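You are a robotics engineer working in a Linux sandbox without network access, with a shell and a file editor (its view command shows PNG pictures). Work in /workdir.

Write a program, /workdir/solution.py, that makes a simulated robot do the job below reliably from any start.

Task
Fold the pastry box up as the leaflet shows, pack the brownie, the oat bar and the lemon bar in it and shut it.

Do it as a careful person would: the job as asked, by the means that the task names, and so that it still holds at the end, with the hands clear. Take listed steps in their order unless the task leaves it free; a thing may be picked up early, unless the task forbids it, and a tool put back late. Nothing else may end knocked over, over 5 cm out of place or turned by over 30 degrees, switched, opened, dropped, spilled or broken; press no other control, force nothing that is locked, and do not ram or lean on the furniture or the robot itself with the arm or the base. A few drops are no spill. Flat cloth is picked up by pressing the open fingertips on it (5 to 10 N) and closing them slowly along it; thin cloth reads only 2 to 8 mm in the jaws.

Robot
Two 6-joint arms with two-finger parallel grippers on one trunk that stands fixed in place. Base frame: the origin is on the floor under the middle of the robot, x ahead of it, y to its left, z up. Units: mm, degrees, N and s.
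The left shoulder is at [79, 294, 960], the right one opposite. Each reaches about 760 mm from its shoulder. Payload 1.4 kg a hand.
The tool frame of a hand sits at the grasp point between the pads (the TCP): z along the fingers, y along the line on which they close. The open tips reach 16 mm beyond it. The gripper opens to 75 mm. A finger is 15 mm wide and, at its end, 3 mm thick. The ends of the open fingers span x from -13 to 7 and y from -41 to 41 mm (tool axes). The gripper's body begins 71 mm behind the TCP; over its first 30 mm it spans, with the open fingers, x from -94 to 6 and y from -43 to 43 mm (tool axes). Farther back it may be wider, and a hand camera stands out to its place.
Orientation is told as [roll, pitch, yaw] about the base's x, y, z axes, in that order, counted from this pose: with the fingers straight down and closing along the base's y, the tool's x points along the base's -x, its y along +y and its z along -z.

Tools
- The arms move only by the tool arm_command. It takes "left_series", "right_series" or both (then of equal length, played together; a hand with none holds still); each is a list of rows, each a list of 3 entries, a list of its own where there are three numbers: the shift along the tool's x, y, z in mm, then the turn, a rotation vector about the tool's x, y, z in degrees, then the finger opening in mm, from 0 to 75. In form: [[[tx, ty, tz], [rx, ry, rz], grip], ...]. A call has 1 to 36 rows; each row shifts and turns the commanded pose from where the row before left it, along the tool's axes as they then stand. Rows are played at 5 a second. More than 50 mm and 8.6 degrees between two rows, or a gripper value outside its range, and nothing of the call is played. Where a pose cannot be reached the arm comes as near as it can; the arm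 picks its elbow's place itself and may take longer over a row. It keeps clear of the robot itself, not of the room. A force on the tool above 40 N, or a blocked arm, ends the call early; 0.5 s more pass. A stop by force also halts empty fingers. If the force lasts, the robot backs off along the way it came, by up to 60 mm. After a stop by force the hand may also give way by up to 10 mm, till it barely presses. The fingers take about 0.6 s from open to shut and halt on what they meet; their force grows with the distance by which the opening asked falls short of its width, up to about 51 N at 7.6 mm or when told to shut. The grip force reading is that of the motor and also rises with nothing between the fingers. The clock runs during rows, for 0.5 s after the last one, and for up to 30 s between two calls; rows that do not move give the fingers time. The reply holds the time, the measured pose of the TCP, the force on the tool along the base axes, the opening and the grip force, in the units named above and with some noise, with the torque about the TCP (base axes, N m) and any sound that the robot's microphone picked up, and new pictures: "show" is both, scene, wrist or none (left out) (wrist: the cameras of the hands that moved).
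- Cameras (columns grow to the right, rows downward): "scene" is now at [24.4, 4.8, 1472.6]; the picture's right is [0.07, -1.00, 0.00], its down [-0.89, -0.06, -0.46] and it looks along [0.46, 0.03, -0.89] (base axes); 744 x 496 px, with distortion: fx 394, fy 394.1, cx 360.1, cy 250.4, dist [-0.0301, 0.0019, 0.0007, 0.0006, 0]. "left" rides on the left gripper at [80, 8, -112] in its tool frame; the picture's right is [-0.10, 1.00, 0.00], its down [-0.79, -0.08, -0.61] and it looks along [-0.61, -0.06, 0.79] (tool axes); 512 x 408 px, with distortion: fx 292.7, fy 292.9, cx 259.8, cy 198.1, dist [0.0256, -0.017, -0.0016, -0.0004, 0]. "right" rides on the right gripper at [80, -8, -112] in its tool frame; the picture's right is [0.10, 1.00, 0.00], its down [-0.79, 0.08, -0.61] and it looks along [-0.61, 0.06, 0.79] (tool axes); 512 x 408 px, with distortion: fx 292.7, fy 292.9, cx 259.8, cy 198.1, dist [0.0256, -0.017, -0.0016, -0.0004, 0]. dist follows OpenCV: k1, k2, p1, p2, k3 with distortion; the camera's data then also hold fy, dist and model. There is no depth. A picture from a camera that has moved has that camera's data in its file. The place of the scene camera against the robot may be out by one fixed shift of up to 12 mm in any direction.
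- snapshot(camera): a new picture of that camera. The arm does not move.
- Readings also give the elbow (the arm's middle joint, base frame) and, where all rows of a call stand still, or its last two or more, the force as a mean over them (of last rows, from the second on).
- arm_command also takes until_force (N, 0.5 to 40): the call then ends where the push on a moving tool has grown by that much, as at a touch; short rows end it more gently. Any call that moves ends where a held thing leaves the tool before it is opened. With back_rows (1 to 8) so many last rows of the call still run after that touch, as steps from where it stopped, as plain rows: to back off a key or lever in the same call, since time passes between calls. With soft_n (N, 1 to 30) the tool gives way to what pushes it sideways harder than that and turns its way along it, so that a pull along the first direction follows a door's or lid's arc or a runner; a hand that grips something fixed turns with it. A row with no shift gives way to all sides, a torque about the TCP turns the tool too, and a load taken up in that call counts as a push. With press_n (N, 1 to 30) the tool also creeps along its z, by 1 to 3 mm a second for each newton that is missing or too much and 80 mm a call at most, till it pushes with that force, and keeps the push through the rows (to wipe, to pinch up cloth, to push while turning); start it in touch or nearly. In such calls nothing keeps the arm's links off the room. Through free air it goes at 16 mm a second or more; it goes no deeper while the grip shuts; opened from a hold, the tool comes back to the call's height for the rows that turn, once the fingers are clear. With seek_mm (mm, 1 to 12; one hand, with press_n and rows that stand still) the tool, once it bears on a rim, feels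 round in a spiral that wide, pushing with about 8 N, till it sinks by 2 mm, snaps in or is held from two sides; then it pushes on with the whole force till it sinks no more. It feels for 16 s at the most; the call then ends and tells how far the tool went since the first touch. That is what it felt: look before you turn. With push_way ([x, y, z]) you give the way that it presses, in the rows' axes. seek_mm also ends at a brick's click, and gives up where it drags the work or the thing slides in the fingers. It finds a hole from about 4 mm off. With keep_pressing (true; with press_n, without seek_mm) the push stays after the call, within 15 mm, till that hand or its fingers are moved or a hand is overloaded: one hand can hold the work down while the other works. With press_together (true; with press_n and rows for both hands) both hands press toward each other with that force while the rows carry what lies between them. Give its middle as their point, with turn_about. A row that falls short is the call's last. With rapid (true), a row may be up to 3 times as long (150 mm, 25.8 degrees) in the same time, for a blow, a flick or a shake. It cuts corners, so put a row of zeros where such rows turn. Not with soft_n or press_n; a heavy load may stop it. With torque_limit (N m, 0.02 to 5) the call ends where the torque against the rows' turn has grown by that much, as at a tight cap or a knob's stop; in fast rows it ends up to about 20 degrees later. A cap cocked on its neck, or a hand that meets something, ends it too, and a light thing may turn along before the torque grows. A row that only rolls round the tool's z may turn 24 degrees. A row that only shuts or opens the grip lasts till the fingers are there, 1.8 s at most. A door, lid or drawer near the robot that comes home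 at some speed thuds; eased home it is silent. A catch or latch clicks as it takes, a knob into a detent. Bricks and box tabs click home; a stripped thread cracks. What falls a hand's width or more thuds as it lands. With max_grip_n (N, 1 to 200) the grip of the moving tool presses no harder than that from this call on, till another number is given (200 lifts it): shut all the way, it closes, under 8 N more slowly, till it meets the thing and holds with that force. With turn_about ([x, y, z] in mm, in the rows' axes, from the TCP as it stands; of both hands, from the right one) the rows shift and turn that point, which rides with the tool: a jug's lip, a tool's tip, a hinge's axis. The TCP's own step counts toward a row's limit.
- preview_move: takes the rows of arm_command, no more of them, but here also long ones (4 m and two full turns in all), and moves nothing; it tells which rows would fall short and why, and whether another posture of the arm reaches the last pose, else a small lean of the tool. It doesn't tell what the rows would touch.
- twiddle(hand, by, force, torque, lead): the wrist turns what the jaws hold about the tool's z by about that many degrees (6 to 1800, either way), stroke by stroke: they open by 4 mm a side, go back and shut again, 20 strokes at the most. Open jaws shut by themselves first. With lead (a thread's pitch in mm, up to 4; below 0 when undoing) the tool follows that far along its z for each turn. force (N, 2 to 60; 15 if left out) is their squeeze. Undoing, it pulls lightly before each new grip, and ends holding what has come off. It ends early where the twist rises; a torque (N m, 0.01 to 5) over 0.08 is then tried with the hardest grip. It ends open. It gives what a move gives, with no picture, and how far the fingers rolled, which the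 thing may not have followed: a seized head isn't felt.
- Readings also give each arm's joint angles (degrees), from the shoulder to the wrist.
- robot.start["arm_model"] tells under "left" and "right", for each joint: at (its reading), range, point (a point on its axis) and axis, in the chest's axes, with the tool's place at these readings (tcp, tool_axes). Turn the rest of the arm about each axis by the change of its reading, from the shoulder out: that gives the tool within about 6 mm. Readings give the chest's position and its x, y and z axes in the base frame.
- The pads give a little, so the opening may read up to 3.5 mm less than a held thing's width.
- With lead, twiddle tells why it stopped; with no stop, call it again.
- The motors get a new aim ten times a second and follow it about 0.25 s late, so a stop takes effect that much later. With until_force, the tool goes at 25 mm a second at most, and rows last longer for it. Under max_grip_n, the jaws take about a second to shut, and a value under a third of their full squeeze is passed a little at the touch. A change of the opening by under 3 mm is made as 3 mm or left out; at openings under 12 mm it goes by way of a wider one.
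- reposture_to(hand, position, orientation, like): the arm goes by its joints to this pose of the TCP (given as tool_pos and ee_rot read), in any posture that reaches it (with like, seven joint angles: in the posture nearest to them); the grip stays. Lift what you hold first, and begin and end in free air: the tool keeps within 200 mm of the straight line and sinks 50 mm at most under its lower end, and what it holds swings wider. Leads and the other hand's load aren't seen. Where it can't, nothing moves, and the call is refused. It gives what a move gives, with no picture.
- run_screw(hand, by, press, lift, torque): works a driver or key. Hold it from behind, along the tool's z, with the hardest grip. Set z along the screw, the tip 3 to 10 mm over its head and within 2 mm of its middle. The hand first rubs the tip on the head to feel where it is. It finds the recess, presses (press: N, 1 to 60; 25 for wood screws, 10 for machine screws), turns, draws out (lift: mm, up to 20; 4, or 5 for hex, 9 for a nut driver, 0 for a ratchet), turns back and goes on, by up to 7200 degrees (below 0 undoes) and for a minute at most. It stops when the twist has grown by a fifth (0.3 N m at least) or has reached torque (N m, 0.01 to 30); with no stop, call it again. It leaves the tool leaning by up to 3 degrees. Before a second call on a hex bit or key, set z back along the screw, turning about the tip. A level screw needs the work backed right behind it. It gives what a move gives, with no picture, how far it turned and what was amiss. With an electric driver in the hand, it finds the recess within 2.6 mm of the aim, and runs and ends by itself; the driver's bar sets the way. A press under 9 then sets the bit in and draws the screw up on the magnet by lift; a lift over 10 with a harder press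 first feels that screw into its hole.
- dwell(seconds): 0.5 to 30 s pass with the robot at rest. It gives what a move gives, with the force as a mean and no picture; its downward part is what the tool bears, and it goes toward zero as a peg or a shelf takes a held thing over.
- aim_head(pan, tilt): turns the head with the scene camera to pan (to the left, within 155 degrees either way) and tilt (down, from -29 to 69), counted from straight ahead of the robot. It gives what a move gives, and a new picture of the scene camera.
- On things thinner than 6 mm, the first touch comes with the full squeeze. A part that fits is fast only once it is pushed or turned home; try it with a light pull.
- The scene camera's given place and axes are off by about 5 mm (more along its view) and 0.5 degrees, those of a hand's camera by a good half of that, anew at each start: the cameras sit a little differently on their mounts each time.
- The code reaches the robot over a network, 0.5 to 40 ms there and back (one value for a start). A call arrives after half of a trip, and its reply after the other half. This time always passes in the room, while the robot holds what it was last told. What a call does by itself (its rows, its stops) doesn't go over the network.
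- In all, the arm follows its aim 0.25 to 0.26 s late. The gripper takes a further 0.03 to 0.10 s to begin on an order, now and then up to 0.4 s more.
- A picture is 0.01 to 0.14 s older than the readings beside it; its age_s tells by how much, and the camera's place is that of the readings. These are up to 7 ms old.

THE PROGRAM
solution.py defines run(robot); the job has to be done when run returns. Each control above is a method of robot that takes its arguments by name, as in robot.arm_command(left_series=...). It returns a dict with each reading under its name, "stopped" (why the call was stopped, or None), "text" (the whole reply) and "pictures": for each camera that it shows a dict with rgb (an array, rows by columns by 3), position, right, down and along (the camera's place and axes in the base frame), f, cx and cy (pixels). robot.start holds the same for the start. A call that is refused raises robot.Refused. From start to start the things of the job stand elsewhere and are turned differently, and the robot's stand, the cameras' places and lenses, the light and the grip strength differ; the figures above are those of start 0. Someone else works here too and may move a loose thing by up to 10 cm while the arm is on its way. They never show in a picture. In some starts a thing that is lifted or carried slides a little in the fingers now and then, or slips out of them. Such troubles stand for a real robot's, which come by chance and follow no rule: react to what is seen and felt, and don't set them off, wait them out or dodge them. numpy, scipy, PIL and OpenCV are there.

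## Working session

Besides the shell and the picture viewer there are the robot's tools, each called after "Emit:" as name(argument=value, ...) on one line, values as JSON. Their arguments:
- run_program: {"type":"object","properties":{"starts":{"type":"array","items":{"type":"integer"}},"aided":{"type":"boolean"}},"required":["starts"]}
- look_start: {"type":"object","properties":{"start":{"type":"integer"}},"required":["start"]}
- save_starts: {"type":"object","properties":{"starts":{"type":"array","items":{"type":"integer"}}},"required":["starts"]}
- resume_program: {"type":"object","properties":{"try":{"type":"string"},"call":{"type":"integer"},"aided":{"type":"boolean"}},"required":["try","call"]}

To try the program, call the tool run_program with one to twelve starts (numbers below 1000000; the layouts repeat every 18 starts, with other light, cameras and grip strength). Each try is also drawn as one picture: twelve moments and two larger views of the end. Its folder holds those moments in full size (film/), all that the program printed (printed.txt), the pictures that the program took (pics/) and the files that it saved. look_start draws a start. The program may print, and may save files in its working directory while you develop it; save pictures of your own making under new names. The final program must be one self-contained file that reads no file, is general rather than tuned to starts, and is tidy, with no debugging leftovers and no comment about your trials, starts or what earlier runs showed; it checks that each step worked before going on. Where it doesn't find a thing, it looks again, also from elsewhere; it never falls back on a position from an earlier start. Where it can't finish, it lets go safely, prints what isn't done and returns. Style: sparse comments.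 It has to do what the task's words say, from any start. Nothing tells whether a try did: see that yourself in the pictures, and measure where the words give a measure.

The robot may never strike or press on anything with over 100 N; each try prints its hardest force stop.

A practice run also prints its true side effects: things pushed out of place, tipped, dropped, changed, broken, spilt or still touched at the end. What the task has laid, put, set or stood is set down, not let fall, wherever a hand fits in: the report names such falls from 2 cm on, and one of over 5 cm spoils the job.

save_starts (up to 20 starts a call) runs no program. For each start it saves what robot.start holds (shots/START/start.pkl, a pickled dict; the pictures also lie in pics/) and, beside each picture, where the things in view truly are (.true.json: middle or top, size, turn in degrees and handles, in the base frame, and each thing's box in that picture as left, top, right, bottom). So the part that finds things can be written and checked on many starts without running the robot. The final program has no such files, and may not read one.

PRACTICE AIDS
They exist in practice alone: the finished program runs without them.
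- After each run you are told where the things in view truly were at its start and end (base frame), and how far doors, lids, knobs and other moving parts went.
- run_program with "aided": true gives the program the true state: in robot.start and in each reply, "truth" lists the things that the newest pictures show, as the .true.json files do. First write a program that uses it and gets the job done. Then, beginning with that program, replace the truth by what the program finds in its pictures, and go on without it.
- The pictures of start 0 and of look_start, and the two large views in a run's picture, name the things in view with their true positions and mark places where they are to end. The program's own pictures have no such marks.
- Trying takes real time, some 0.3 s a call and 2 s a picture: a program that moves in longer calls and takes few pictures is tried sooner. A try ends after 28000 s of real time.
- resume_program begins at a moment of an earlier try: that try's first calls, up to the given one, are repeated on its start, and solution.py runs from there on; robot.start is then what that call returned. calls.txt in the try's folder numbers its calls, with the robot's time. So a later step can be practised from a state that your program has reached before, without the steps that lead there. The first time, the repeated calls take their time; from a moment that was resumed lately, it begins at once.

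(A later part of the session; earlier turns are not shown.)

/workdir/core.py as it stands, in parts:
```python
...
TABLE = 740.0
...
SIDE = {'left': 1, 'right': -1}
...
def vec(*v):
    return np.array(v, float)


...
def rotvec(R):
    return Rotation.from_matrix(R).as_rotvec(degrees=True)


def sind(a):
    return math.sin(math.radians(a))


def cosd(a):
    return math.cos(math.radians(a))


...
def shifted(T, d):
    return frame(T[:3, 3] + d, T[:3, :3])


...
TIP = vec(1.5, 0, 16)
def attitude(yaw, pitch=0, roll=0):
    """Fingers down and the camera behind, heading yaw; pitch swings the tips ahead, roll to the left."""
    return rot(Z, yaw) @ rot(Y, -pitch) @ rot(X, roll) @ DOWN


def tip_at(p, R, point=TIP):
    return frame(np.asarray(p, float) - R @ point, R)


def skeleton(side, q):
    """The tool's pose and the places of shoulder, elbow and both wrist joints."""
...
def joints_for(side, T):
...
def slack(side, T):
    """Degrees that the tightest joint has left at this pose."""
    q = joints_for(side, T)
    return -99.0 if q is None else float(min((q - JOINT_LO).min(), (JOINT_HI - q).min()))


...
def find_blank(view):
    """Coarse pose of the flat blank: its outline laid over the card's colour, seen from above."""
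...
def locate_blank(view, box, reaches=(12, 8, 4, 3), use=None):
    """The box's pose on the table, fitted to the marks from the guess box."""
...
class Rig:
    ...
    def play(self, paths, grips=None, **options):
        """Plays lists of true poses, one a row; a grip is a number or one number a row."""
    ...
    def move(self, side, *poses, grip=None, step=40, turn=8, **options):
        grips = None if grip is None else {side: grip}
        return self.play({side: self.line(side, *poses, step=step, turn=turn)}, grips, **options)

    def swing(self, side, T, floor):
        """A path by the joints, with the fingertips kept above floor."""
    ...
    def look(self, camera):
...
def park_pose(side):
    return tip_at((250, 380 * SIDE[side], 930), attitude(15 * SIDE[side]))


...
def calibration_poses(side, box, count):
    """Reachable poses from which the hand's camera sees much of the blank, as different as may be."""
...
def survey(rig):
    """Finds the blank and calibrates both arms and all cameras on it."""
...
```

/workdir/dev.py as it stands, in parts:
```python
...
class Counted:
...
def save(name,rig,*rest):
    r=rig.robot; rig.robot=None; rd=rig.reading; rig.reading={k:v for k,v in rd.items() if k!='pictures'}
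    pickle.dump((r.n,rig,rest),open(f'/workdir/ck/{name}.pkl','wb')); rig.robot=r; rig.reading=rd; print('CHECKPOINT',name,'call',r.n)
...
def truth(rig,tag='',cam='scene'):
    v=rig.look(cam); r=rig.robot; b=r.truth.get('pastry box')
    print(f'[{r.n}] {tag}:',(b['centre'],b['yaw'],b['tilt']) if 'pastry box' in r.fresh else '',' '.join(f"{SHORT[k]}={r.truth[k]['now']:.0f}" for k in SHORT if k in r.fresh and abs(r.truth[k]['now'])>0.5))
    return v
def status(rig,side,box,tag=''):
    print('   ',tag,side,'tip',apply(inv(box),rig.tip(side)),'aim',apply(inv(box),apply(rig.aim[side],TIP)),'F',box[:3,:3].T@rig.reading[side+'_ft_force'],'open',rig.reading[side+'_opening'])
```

Emit:
resume_program(try="007_start15", call=34, aided=true)

```text
start 15: the program crashed; ended at 71 s after 8 calls; force stops 0; side effects: bake box is still touched; picture: runs/011_start15/film.png
truly, at the start (base frame, mm): pastry box middle [379.0, -87.0, 741.0], turned 9.0 degrees; brownie middle [605.0, -350.0, 752.0], turned 143.0 degrees; pastry box inside top [378.0, -85.0, 743.0], turned 9.0 degrees; oat bar middle [507.0, -350.0, 751.0], turned 73.0 degrees; lemon bar middle [574.0, -503.0, 750.0], turned -17.0 degrees; pastry box left back ear middle [242.0, 17.0, 741.0], turned to 0.0 degrees (shut 90.0, open 0.0); pastry box back wall middle [360.0, 36.0, 741.0], turned to -0.0 degrees (shut 90.0, open 0.0); pastry box left side middle [261.0, -104.0, 741.0], turned to -0.0 degrees (shut 90.0, open 0.0); pastry box left lid wing middle [234.0, 141.0, 741.0], turned to 0.0 degrees (shut 90.0, open 0.0); pastry box lid middle [342.0, 154.0, 741.0], turned to 0.0 degrees (shut 90.0, open 0.0); pastry box right back ear middle [478.0, 53.0, 741.0], turned to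 0.0 degrees (shut 90.0, open 0.0); pastry box inner wall middle [406.0, -270.0, 741.0], turned to -0.0 degrees (shut 90.0, open 0.0); pastry box left front ear middle [279.0, -226.0, 741.0], turned to -0.0 degrees (shut 90.0, open 0.0); pastry box right side middle [496.0, -69.0, 741.0], turned to 0.0 degrees (shut 90.0, open 0.0); pastry box wall top middle [402.0, -240.0, 741.0], turned to -0.0 degrees (shut 90.0, open 0.0); pastry box front wall middle [397.0, -209.0, 741.0], turned to -0.0 degrees (shut 90.0, open 0.0)
truly, at the end (base frame, mm): pastry box middle [379.0, -31.0, 741.0], turned 8.0 degrees; brownie middle [605.0, -350.0, 752.0], turned 143.0 degrees; pastry box inside top [379.0, -29.0, 743.0], turned 8.0 degrees; oat bar middle [507.0, -350.0, 751.0], turned 73.0 degrees; lemon bar middle [574.0, -503.0, 750.0], turned -17.0 degrees; pastry box back wall middle [361.0, 92.0, 742.0], turned to 0.0 degrees (shut 90.0, open 0.0); pastry box left back ear middle [244.0, 73.0, 742.0], turned to 0.0 degrees (shut 90.0, open 0.0); pastry box left side middle [261.0, -48.0, 742.0], turned to 0.0 degrees (shut 90.0, open 0.0); pastry box right back ear middle [479.0, 107.0, 742.0], turned to 0.0 degrees (shut 90.0, open 0.0); pastry box lid middle [344.0, 210.0, 742.0], turned to -0.0 degrees (shut 90.0, open 0.0); pastry box right side middle [497.0, -14.0, 742.0], turned to 0.0 degrees (shut 90.0, open 0.0); pastry box left lid wing middle [236.0, 198.0, 742.0], turned to -0.0 degrees (shut 90.0, open 0.0); pastry box front wall middle [397.0, -154.0, 742.0], turned to 0.0 degrees (shut 90.0, open 0.0); pastry box right lid wing middle [451.0, 229.0, 742.0], turned to 0.0 degrees (shut 90.0, open 0.0); pastry box left front ear middle [279.0, -169.0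, 742.0], turned to 0.0 degrees (shut 90.0, open 0.0); pastry box wall top middle [401.0, -185.0, 742.0], turned to 0.0 degrees (shut 90.0, open 0.0)
truly, parts that move: pastry box left back ear turns from 90 (shut) to 0 (open) degrees: 0 at the start, 0 to 0 on the way, 0 at the end; pastry box back wall turns from 90 (shut) to 0 (open) degrees: -0 at the start, -0 to -0 on the way, 0 at the end; pastry box left side turns from 90 (shut) to 0 (open) degrees: -0 at the start, -0 to -0 on the way, 0 at the end; pastry box left lid wing turns from 90 (shut) to 0 (open) degrees: 0 at the start, 0 to 0 on the way, -0 at the end; pastry box lid turns from 90 (shut) to 0 (open) degrees: 0 at the start, 0 to 0 on the way, -0 at the end; pastry box right back ear turns from 90 (shut) to 0 (open) degrees: 0 at the start, 0 to 0 on the way, 0 at the end; pastry box inner wall turns from 90 (shut) to 0 (open) degrees: -0 at the start, -0 to -0 on the way, 0 at the end; pastry box left front ear turns from 90 (shut) to 0 (open) degrees: -0 at the start, -0 to -0 on the way, 0 at the end
     right tip [  5.4 -17.6   3.4] aim [  5.1 -18.1  -0. ] F [-2.7 -0.8  8. ] open 75.0
     right tip [  0.3 -36.7   5.5] aim [  5.1 -18.1  -0. ] F [-1.2 -5.7 10.9] open 74.6
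[40] loc: ([379.0, -31.0, 741.0], 8.0, 0) 
box [372.7 -30.2 739.1] 8.094669210239609 649
CHECKPOINT drag call 40
     left tip [-16.9  77.    5.4] aim [-16.9  76.4   1.8] F [-5.4  6.5 14.8] open 0.0
-99.0
Traceback (most recent call last):
  File "solution.py", line 23, in run
    fly('right',at(156,-1)); status(rig,'right',box)
    ~~~^^^^^^^^^^^^^^^^^^^^
  File "solution.py", line 7, in fly
    rig.play({side:rig.swing(side,shifted(T,40*Z),790)},{side:g} if g is not None else None); rig.play({side:[shifted(T,z*Z) for z in (25,15,10,7,4,2,0)]})
    ~~~~~~~~^^^^^^^^^^^^^^^^^^^^^^^^^^^^^^^^^^^^^^^^^^^^^^^^^^^^^^^^^^^^^^^^^^^^^^^^^^^^^^^^
  File "/workdir/core.py", line 444, in play
    rows[side] = [(T, hand.as_read(T), float(np.clip(grip[min(i, len(grip) - 1)], 0, 75)))
                      ~~~~~~~~~~~~^^^
  File "/workdir/core.py", line 415, in as_read
    raise Failed(f'the {self.side} hand cannot reach {np.round(T[:3, 3])}')
core.Failed: the right hand cannot reach [531. -35. 795.]
```

```bash
cd /workdir
cat >> dev.py <<'EOF'
toe=vec(7,0,16)
def fly(rig,side,T,g=None,up=40):
    rig.play({side:rig.swing(side,shifted(T,up*Z),775+up)},{side:g} if g is not None else None); rig.play({side:[shifted(T,z*Z) for z in [u for u in range(up-15,25,-15)]+[25,15,10,7,4,2,0]]})
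def away(rig,side,up=70):
    rig.move(side,shifted(rig.aim[side],up*Z),step=20); rig.play({side:rig.swing(side,park_pose(side),830)})
def heading(side,p): return math.degrees(math.atan2(p[1]-300*SIDE[side],p[0]-60))
EOF
cat > solution.py <<'EOF'
import sys; sys.path.insert(0,'/workdir')
from dev import *
def run(robot):
    rig=Rig(Counted(robot))
    box=survey(rig); print(box[:3,3],rotvec(box[:3,:3]))
    save('cal17',rig,box)
    def B(p,yaw,pitch=0,roll=0,pt=TIP): return box@tip_at(p,attitude(yaw,pitch,roll),pt)
    fly(rig,'right',B((-40,-30,-2),10,30,0,toe)); status(rig,'right',box)
    R=attitude(-90,0,0); pt=vec(1.5,0,16)
    def at(x,z): return box@tip_at((x,20,z),R,pt)
    print(slack('left',at(160,40)))
    fly(rig,'left',at(156,-1)); status(rig,'left',box)
    rig.move('left',at(143,-1),step=2); status(rig,'left',box)
    def arc(a,r=52): return at(91.3+r*cosd(a),r*sind(a)-1)
    for a0,a1 in ((0,15),(15,30),(30,60)):
        rig.play({'left':[arc(a) for a in np.arange(a0+3,a1+1,3)]}); status(rig,'left',box); truth(rig,a1,'left')
    rig.move('left',at(160,45),step=10);truth(rig,'free','left')
    save('lift',rig,box)
EOF
```

```text
(no output)
```

Emit:
run_program(starts=[17], aided=true)

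```text
start 17: the program ran to its end; ended at 84 s after 53 calls; force stops 0; side effects: bake box is still touched; picture: runs/012_start17/film.png
truly, at the start (base frame, mm): pastry box middle [335.0, 117.0, 741.0], turned 45.0 degrees; brownie middle [464.0, -205.0, 752.0], turned 97.0 degrees; pastry box inside top [334.0, 118.0, 743.0], turned 45.0 degrees; oat bar middle [552.0, -158.0, 751.0], turned 122.0 degrees; lemon bar middle [673.0, -78.0, 750.0], turned -169.0 degrees; pastry box left side middle [250.0, 33.0, 741.0], turned to 0.0 degrees (shut 90.0, open 0.0); pastry box front wall middle [422.0, 28.0, 741.0], turned to -0.0 degrees (shut 90.0, open 0.0); pastry box left front ear middle [336.0, -54.0, 741.0], turned to -0.0 degrees (shut 90.0, open 0.0); pastry box wall top middle [444.0, 6.0, 741.0], turned to -0.0 degrees (shut 90.0, open 0.0); pastry box back wall middle [247.0, 205.0, 741.0], turned to -0.0 degrees (shut 90.0, open 0.0); pastry box right side middle [420.0, 200.0, 741.0], turned to 0.0 degrees (shut 90.0, open 0.0); pastry box left back ear middle [164.0, 120.0, 741.0], turned to 0.0 degrees (shut 90.0, open 0.0); pastry box inner wall middle [465.0, -15.0, 741.0], turned to -0.0 degrees (shut 90.0, open 0.0); pastry box right front ear middle [506.0, 113.0, 741.0], turned to -0.0 degrees (shut 90.0, open 0.0); pastry box right back ear middle [333.0, 287.0, 741.0], turned to 0.0 degrees (shut 90.0, open 0.0); pastry box lid middle [164.0, 290.0, 741.0], turned to 0.0 degrees (shut 90.0, open 0.0)
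truly, at the end (base frame, mm): pastry box middle [335.0, 117.0, 741.0], turned 45.0 degrees; brownie middle [464.0, -205.0, 752.0], turned 97.0 degrees; pastry box inside top [334.0, 118.0, 743.0], turned 45.0 degrees; oat bar middle [552.0, -158.0, 751.0], turned 122.0 degrees; lemon bar middle [673.0, -78.0, 750.0], turned -169.0 degrees; pastry box right side middle [420.0, 201.0, 742.0], turned to 1.3 degrees (shut 90.0, open 0.0); pastry box left side middle [250.0, 33.0, 742.0], turned to 0.0 degrees (shut 90.0, open 0.0); pastry box front wall middle [423.0, 29.0, 742.0], turned to 0.0 degrees (shut 90.0, open 0.0); pastry box left front ear middle [337.0, -54.0, 742.0], turned to 0.0 degrees (shut 90.0, open 0.0); box leaflet middle [479.0, 364.0, 873.0], turned -48.0 degrees; pastry box right back ear middle [334.0, 288.0, 742.0], turned to 0.0 degrees (shut 90.0, open 0.0); pastry box wall top middle [444.0, 7.0, 742.0], turned to -0.0 degrees (shut 90.0, open 0.0); pastry box right front ear middle [506.0, 113.0, 742.0], turned to 0.0 degrees (shut 90.0, open 0.0); pastry box back wall middle [248.0, 206.0, 742.0], turned to 0.0 degrees (shut 90.0, open 0.0); pastry box inner wall middle [466.0, -15.0, 742.0], turned to -0.0 degrees (shut 90.0, open 0.0); pastry box left back ear middle [164.0, 121.0, 742.0], turned to 0.0 degrees (shut 90.0, open 0.0)
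truly, parts that move: pastry box left side turns from 90 (shut) to 0 (open) degrees: 0 at the start, 0 to 0 on the way, 0 at the end; pastry box front wall turns from 90 (shut) to 0 (open) degrees: -0 at the start, -0 to -0 on the way, 0 at the end; pastry box left front ear turns from 90 (shut) to 0 (open) degrees: -0 at the start, -0 to -0 on the way, 0 at the end; pastry box wall top turns from 90 (shut) to 0 (open) degrees: -0 at the start, -0 to -0 on the way, -0 at the end; pastry box back wall turns from 90 (shut) to 0 (open) degrees: -0 at the start, -0 to -0 on the way, 0 at the end; pastry box right side turns from 90 (shut) to 0 (open) degrees: 0 at the start, 0 to 1.3 on the way, 1.3 at the end; pastry box left back ear turns from 90 (shut) to 0 (open) degrees: 0 at the start, 0 to 0 on the way, 0 at the end; pastry box inner wall turns from 90 (shut) to 0 (open) degrees: -0 at the start, -0 to -0 on the way, -0 at the end
left 126 147
left 355 380
left 258 266
left 298 324
left 251 254
left 251 272
right 255 272
right 316 336
right 324 348
right 264 271
right 140 156
right 266 284
[331.8 112.1 736.9] [ 0.   0.  43.7]
CHECKPOINT cal17 call 40
     right tip [-35.4 -29.8   6.4] aim [-35.3 -29.2   0.8] F [-8.  -1.4 15.2] open 0.0
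41.04982458460711
     left tip [155.6  20.1   0.5] aim [156.  20.  -1.] F [-0.   0.1  3.5] open 0.0
     left tip [152.5  19.    0.8] aim [143.  20.  -1.] F [ 5.4 -2.8  3.4] open 0.0
     left tip [142.7  20.6  11.3] aim [141.5  20.   12.5] F [ 0.8  0.4 -1.2] open 0.0
[47] 15: ([335.0, 117.0, 741.0], 45.0, 0) Rs=1
     left tip [137.6  20.   23.8] aim [136.3  20.   25. ] F [ 1.5 -1.7 -1.4] open 0.0
[49] 30: ([335.0, 117.0, 741.0], 45.0, 0) Rs=1
     left tip [119.   20.4  42.9] aim [117.3  20.   44. ] F [ 0.9 -1.8 -1.1] open 0.0
[51] 60: ([335.0, 117.0, 741.0], 45.0, 0) Rs=1
[53] free: ([335.0, 117.0, 741.0], 45.0, 0) Rs=1
CHECKPOINT lift call 53
```

```bash
cd /workdir; cat > solution.py <<'EOF'
import sys; sys.path.insert(0,'/workdir')
from dev import *
def run(robot):
    rig=Rig(Counted(robot))
    rig.play({side: rig.swing(side, park_pose(side), 900) for side in SIDE}, dict.fromkeys(SIDE, 0))
    view=rig.look('scene'); box,_=locate_blank(view,find_blank(view)[1])
    log=[('scene',view,None,None)]
    rng=np.random.default_rng(1)
    for side in SIDE:
        for i,pose in enumerate(calibration_poses(side,box,9)):
            rig.play({side:rig.swing(side,pose,TABLE+70)})
            q=joints_for(side,pose); d=rng.choice([-1,1],6)
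            for s in (1,-1):
                rig.play({side:[skeleton(side,q+s*d*2.5)[0]]*3+[pose]*2},{side:75 if i==4 and s==1 else 0})
                log.append((side,rig.look(side),-s*d,{k:v for k,v in rig.reading.items() if k!='pictures'}))
        rig.play({side: rig.swing(side, park_pose(side), TABLE + 70)})
    pickle.dump((log,rig.robot.truth,{s:rig.hands[s].lens for s in SIDE}),open('cal.pkl','wb'))
EOF
```

```text
(no output)
```

Emit:
run_program(starts=[17,3], aided=true)

```text
start 17: the program ran to its end; ended at 110 s after 94 calls; force stops 0; side effects: none; picture: runs/013_start17/film.png
truly, at the start (base frame, mm): pastry box middle [335.0, 117.0, 741.0], turned 45.0 degrees; brownie middle [464.0, -205.0, 752.0], turned 97.0 degrees; pastry box inside top [334.0, 118.0, 743.0], turned 45.0 degrees; oat bar middle [552.0, -158.0, 751.0], turned 122.0 degrees; lemon bar middle [673.0, -78.0, 750.0], turned -169.0 degrees; pastry box left side middle [250.0, 33.0, 741.0], turned to 0.0 degrees (shut 90.0, open 0.0); pastry box front wall middle [422.0, 28.0, 741.0], turned to -0.0 degrees (shut 90.0, open 0.0); pastry box left front ear middle [336.0, -54.0, 741.0], turned to -0.0 degrees (shut 90.0, open 0.0); pastry box wall top middle [444.0, 6.0, 741.0], turned to -0.0 degrees (shut 90.0, open 0.0); pastry box back wall middle [247.0, 205.0, 741.0], turned to -0.0 degrees (shut 90.0, open 0.0); pastry box right side middle [420.0, 200.0, 741.0], turned to 0.0 degrees (shut 90.0, open 0.0); pastry box left back ear middle [164.0, 120.0, 741.0], turned to 0.0 degrees (shut 90.0, open 0.0); pastry box inner wall middle [465.0, -15.0, 741.0], turned to -0.0 degrees (shut 90.0, open 0.0); pastry box right front ear middle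 [506.0, 113.0, 741.0], turned to -0.0 degrees (shut 90.0, open 0.0); pastry box right back ear middle [333.0, 287.0, 741.0], turned to 0.0 degrees (shut 90.0, open 0.0); pastry box lid middle [164.0, 290.0, 741.0], turned to 0.0 degrees (shut 90.0, open 0.0)
truly, at the end (base frame, mm): pastry box middle [335.0, 117.0, 741.0], turned 45.0 degrees; brownie middle [464.0, -205.0, 752.0], turned 97.0 degrees; pastry box inside top [334.0, 118.0, 743.0], turned 45.0 degrees; oat bar middle [552.0, -158.0, 751.0], turned 122.0 degrees; lemon bar middle [673.0, -78.0, 750.0], turned -169.0 degrees; pastry box right lid wing middle [239.0, 369.0, 741.0], turned to 0.0 degrees (shut 90.0, open 0.0); pastry box right back ear middle [333.0, 287.0, 741.0], turned to 0.0 degrees (shut 90.0, open 0.0); pastry box lid middle [164.0, 290.0, 741.0], turned to 0.0 degrees (shut 90.0, open 0.0); box leaflet middle [479.0, 364.0, 873.0], turned -48.0 degrees; pastry box back wall middle [247.0, 205.0, 741.0], turned to -0.0 degrees (shut 90.0, open 0.0); espresso cup middle [272.0, 619.0, 768.0], turned -45.0 degrees; pastry box right side middle [420.0, 200.0, 741.0], turned to 0.0 degrees (shut 90.0, open 0.0); pastry box left back ear middle [164.0, 120.0, 741.0], turned to 0.0 degrees (shut 90.0, open 0.0); espresso cup middle [346.0, 693.0, 768.0], turned 25.0 degrees; pastry box left front ear middle [336.0, -54.0, 741.0], turned to -0.0 degrees (shut 90.0, open 0.0); pastry box left side middle [250.0, 33.0, 741.0], turned to 0.0 degrees (shut 90.0, open 0.0)
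truly, parts that move: pastry box left side turns from 90 (shut) to 0 (open) degrees: 0 at the start, 0 to 0 on the way, 0 at the end; pastry box front wall turns from 90 (shut) to 0 (open) degrees: -0 at the start, -0 to -0 on the way, -0 at the end; pastry box left front ear turns from 90 (shut) to 0 (open) degrees: -0 at the start, -0 to -0 on the way, -0 at the end; pastry box wall top turns from 90 (shut) to 0 (open) degrees: -0 at the start, -0 to -0 on the way, -0 at the end; pastry box back wall turns from 90 (shut) to 0 (open) degrees: -0 at the start, -0 to -0 on the way, -0 at the end; pastry box right side turns from 90 (shut) to 0 (open) degrees: 0 at the start, 0 to 0 on the way, 0 at the end; pastry box left back ear turns from 90 (shut) to 0 (open) degrees: 0 at the start, 0 to 0 on the way, 0 at the end; pastry box inner wall turns from 90 (shut) to 0 (open) degrees: -0 at the start, -0 to -0 on the way, -0 at the end

start 3: the program ran to its end; ended at 108 s after 94 calls; force stops 0; side effects: none; picture: runs/013_start3/film.png
truly, at the start (base frame, mm): pastry box middle [392.0, 137.0, 741.0], turned 23.0 degrees; brownie middle [585.0, 1.0, 752.0], turned 2.0 degrees; pastry box inside top [392.0, 138.0, 743.0], turned 23.0 degrees; oat bar middle [650.0, 108.0, 751.0], turned 114.0 degrees; lemon bar middle [565.0, -116.0, 750.0], turned 11.0 degrees; pastry box back wall middle [344.0, 251.0, 741.0], turned to -0.0 degrees (shut 90.0, open 0.0); pastry box left back ear middle [235.0, 203.0, 741.0], turned to 0.0 degrees (shut 90.0, open 0.0); pastry box left side middle [282.0, 90.0, 741.0], turned to 0.0 degrees (shut 90.0, open 0.0); pastry box left front ear middle [330.0, -23.0, 741.0], turned to -0.0 degrees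 (shut 90.0, open 0.0); pastry box right back ear middle [455.0, 296.0, 741.0], turned to 0.0 degrees (shut 90.0, open 0.0); pastry box lid middle [298.0, 361.0, 741.0], turned to 0.0 degrees (shut 90.0, open 0.0); pastry box right side middle [502.0, 183.0, 741.0], turned to 0.0 degrees (shut 90.0, open 0.0); pastry box left lid wing middle [196.0, 322.0, 741.0], turned to 0.0 degrees (shut 90.0, open 0.0); pastry box right lid wing middle [397.0, 406.0, 741.0], turned to 0.0 degrees (shut 90.0, open 0.0); pastry box front wall middle [440.0, 22.0, 741.0], turned to -0.0 degrees (shut 90.0, open 0.0); pastry box wall top middle [452.0, -7.0, 741.0], turned to -0.0 degrees (shut 90.0, open 0.0)
truly, at the end (base frame, mm): pastry box middle [392.0, 137.0, 741.0], turned 23.0 degrees; brownie middle [585.0, 1.0, 752.0], turned 2.0 degrees; pastry box inside top [392.0, 138.0, 743.0], turned 23.0 degrees; oat bar middle [650.0, 108.0, 751.0], turned 114.0 degrees; lemon bar middle [565.0, -116.0, 750.0], turned 11.0 degrees; pastry box lid middle [298.0, 361.0, 741.0], turned to 0.0 degrees (shut 90.0, open 0.0); pastry box left lid wing middle [196.0, 322.0, 741.0], turned to 0.0 degrees (shut 90.0, open 0.0); pastry box lid flap middle [254.0, 466.0, 741.0], turned to 0.0 degrees (shut 90.0, open 0.0); pastry box right lid wing middle [397.0, 406.0, 741.0], turned to 0.0 degrees (shut 90.0, open 0.0); pastry box back wall middle [344.0, 251.0, 741.0], turned to -0.0 degrees (shut 90.0, open 0.0); pastry box left back ear middle [235.0, 203.0, 741.0], turned to 0.0 degrees (shut 90.0, open 0.0); pastry box right back ear middle [455.0, 296.0, 741.0], turned to 0.0 degrees (shut 90.0, open 0.0); box leaflet middle [547.0, 488.0, 873.0], turned -45.0 degrees; pastry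 box left side middle [282.0, 90.0, 741.0], turned to 0.0 degrees (shut 90.0, open 0.0); pastry box right side middle [502.0, 183.0, 741.0], turned to 0.0 degrees (shut 90.0, open 0.0); espresso cup middle [343.0, 689.0, 768.0], turned -45.0 degrees
truly, parts that move: pastry box back wall turns from 90 (shut) to 0 (open) degrees: -0 at the start, -0 to -0 on the way, -0 at the end; pastry box left back ear turns from 90 (shut) to 0 (open) degrees: 0 at the start, 0 to 0 on the way, 0 at the end; pastry box left side turns from 90 (shut) to 0 (open) degrees: 0 at the start, 0 to 0 on the way, 0 at the end; pastry box left front ear turns from 90 (shut) to 0 (open) degrees: -0 at the start, -0 to -0 on the way, -0 at the end; pastry box right back ear turns from 90 (shut) to 0 (open) degrees: 0 at the start, 0 to 0 on the way, 0 at the end; pastry box lid turns from 90 (shut) to 0 (open) degrees: 0 at the start, 0 to 0 on the way, 0 at the end; pastry box right side turns from 90 (shut) to 0 (open) degrees: 0 at the start, 0 to 0 on the way, 0 at the end; pastry box left lid wing turns from 90 (shut) to 0 (open) degrees: 0 at the start, 0 to 0 on the way, 0 at the end
```

```bash
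cd /workdir && ls && wc -l src/*.py dev.py && cat dev.py && cat solution.py
```

```text
__pycache__
ba.pkl
ba.py
blank.py
build.py
cam.py
ck
core.py
dev.py
fitarm.py
kin.py
kin2.py
lib0.py
mont.py
pics
runs
shots
solution.py
src
start0
t.py
v
  204 src/a_geom.py
  174 src/b_blank.py
  239 src/c_rig.py
   36 dev.py
  653 total
import sys,pickle,os,time
sys.path.insert(0,'/workdir')
from core import *
np.set_printoptions(precision=1,suppress=True,linewidth=170)
class Counted:
    def __init__(s,robot,n=0): s.r=robot; s.n=n; s.start=robot.start; s.Refused=robot.Refused; s.truth={}
    def __getattr__(s,k):
        f=getattr(s.r,k)
        def g(**a):
            s.n+=1; r=f(**a)
            for t in r.get('truth') or []: s.truth[t['name'].replace('pastry box ','')]=t
            if r.get('truth'): s.fresh=[t['name'].replace('pastry box ','') for t in r['truth']]
            for l in r['text'].split('\n'):
                if l.split(':')[0] not in r and 'joints allow' not in l and l.strip(): print('  [%d] TEXT'%s.n,l[:300])
            for k2 in r:
                if 'sound' in k2 or (k2=='stopped' and r[k2]): print('  [%d]'%s.n,k2,r[k2])
            return r
        return g
def save(name,rig,*rest):
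    r=rig.robot; rig.robot=None; rd=rig.reading; rig.reading={k:v for k,v in rd.items() if k!='pictures'}
    pickle.dump((r.n,rig,rest),open(f'/workdir/ck/{name}.pkl','wb')); rig.robot=r; rig.reading=rd; print('CHECKPOINT',name,'call',r.n)
def load(name,robot):
    n,rig,rest=pickle.load(open(f'/workdir/ck/{name}.pkl','rb')); rig.robot=Counted(robot,n); return (rig,)+tuple(rest)
SHORT={'left side':'Ls','right side':'Rs','left front ear':'LFe','right front ear':'RFe','left back ear':'LBe','right back ear':'RBe','front wall':'FW','wall top':'WT','inner wall':'IW','back wall':'BW','lid':'lid','left lid wing':'Lw','right lid wing':'Rw','lid flap':'flap'}
def truth(rig,tag='',cam='scene'):
    v=rig.look(cam); r=rig.robot; b=r.truth.get('pastry box')
    print(f'[{r.n}] {tag}:',(b['centre'],b['yaw'],b['tilt']) if 'pastry box' in r.fresh else '',' '.join(f"{SHORT[k]}={r.truth[k]['now']:.0f}" for k in SHORT if k in r.fresh and abs(r.truth[k]['now'])>0.5))
    return v
def status(rig,side,box,tag=''):
    print('   ',tag,side,'tip',apply(inv(box),rig.tip(side)),'aim',apply(inv(box),apply(rig.aim[side],TIP)),'F',box[:3,:3].T@rig.reading[side+'_ft_force'],'open',rig.reading[side+'_opening'])
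toe=vec(7,0,16)
def fly(rig,side,T,g=None,up=40):
    rig.play({side:rig.swing(side,shifted(T,up*Z),775+up)},{side:g} if g is not None else None); rig.play({side:[shifted(T,z*Z) for z in [u for u in range(up-15,25,-15)]+[25,15,10,7,4,2,0]]})
def away(rig,side,up=70):
    rig.move(side,shifted(rig.aim[side],up*Z),step=20); rig.play({side:rig.swing(side,park_pose(side),830)})
def heading(side,p): return math.degrees(math.atan2(p[1]-300*SIDE[side],p[0]-60))
import sys; sys.path.insert(0,'/workdir')
from dev import *
def run(robot):
    rig=Rig(Counted(robot))
    rig.play({side: rig.swing(side, park_pose(side), 900) for side in SIDE}, dict.fromkeys(SIDE, 0))
    view=rig.look('scene'); box,_=locate_blank(view,find_blank(view)[1])
    log=[('scene',view,None,None)]
    rng=np.random.default_rng(1)
    for side in SIDE:
        for i,pose in enumerate(calibration_poses(side,box,9)):
            rig.play({side:rig.swing(side,pose,TABLE+70)})
            q=joints_for(side,pose); d=rng.choice([-1,1],6)
            for s in (1,-1):
                rig.play({side:[skeleton(side,q+s*d*2.5)[0]]*3+[pose]*2},{side:75 if i==4 and s==1 else 0})
                log.append((side,rig.look(side),-s*d,{k:v for k,v in rig.reading.items() if k!='pictures'}))
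        rig.play({side: rig.swing(side, park_pose(side), TABLE + 70)})
    pickle.dump((log,rig.robot.truth,{s:rig.hands[s].lens for s in SIDE}),open('cal.pkl','wb'))
```

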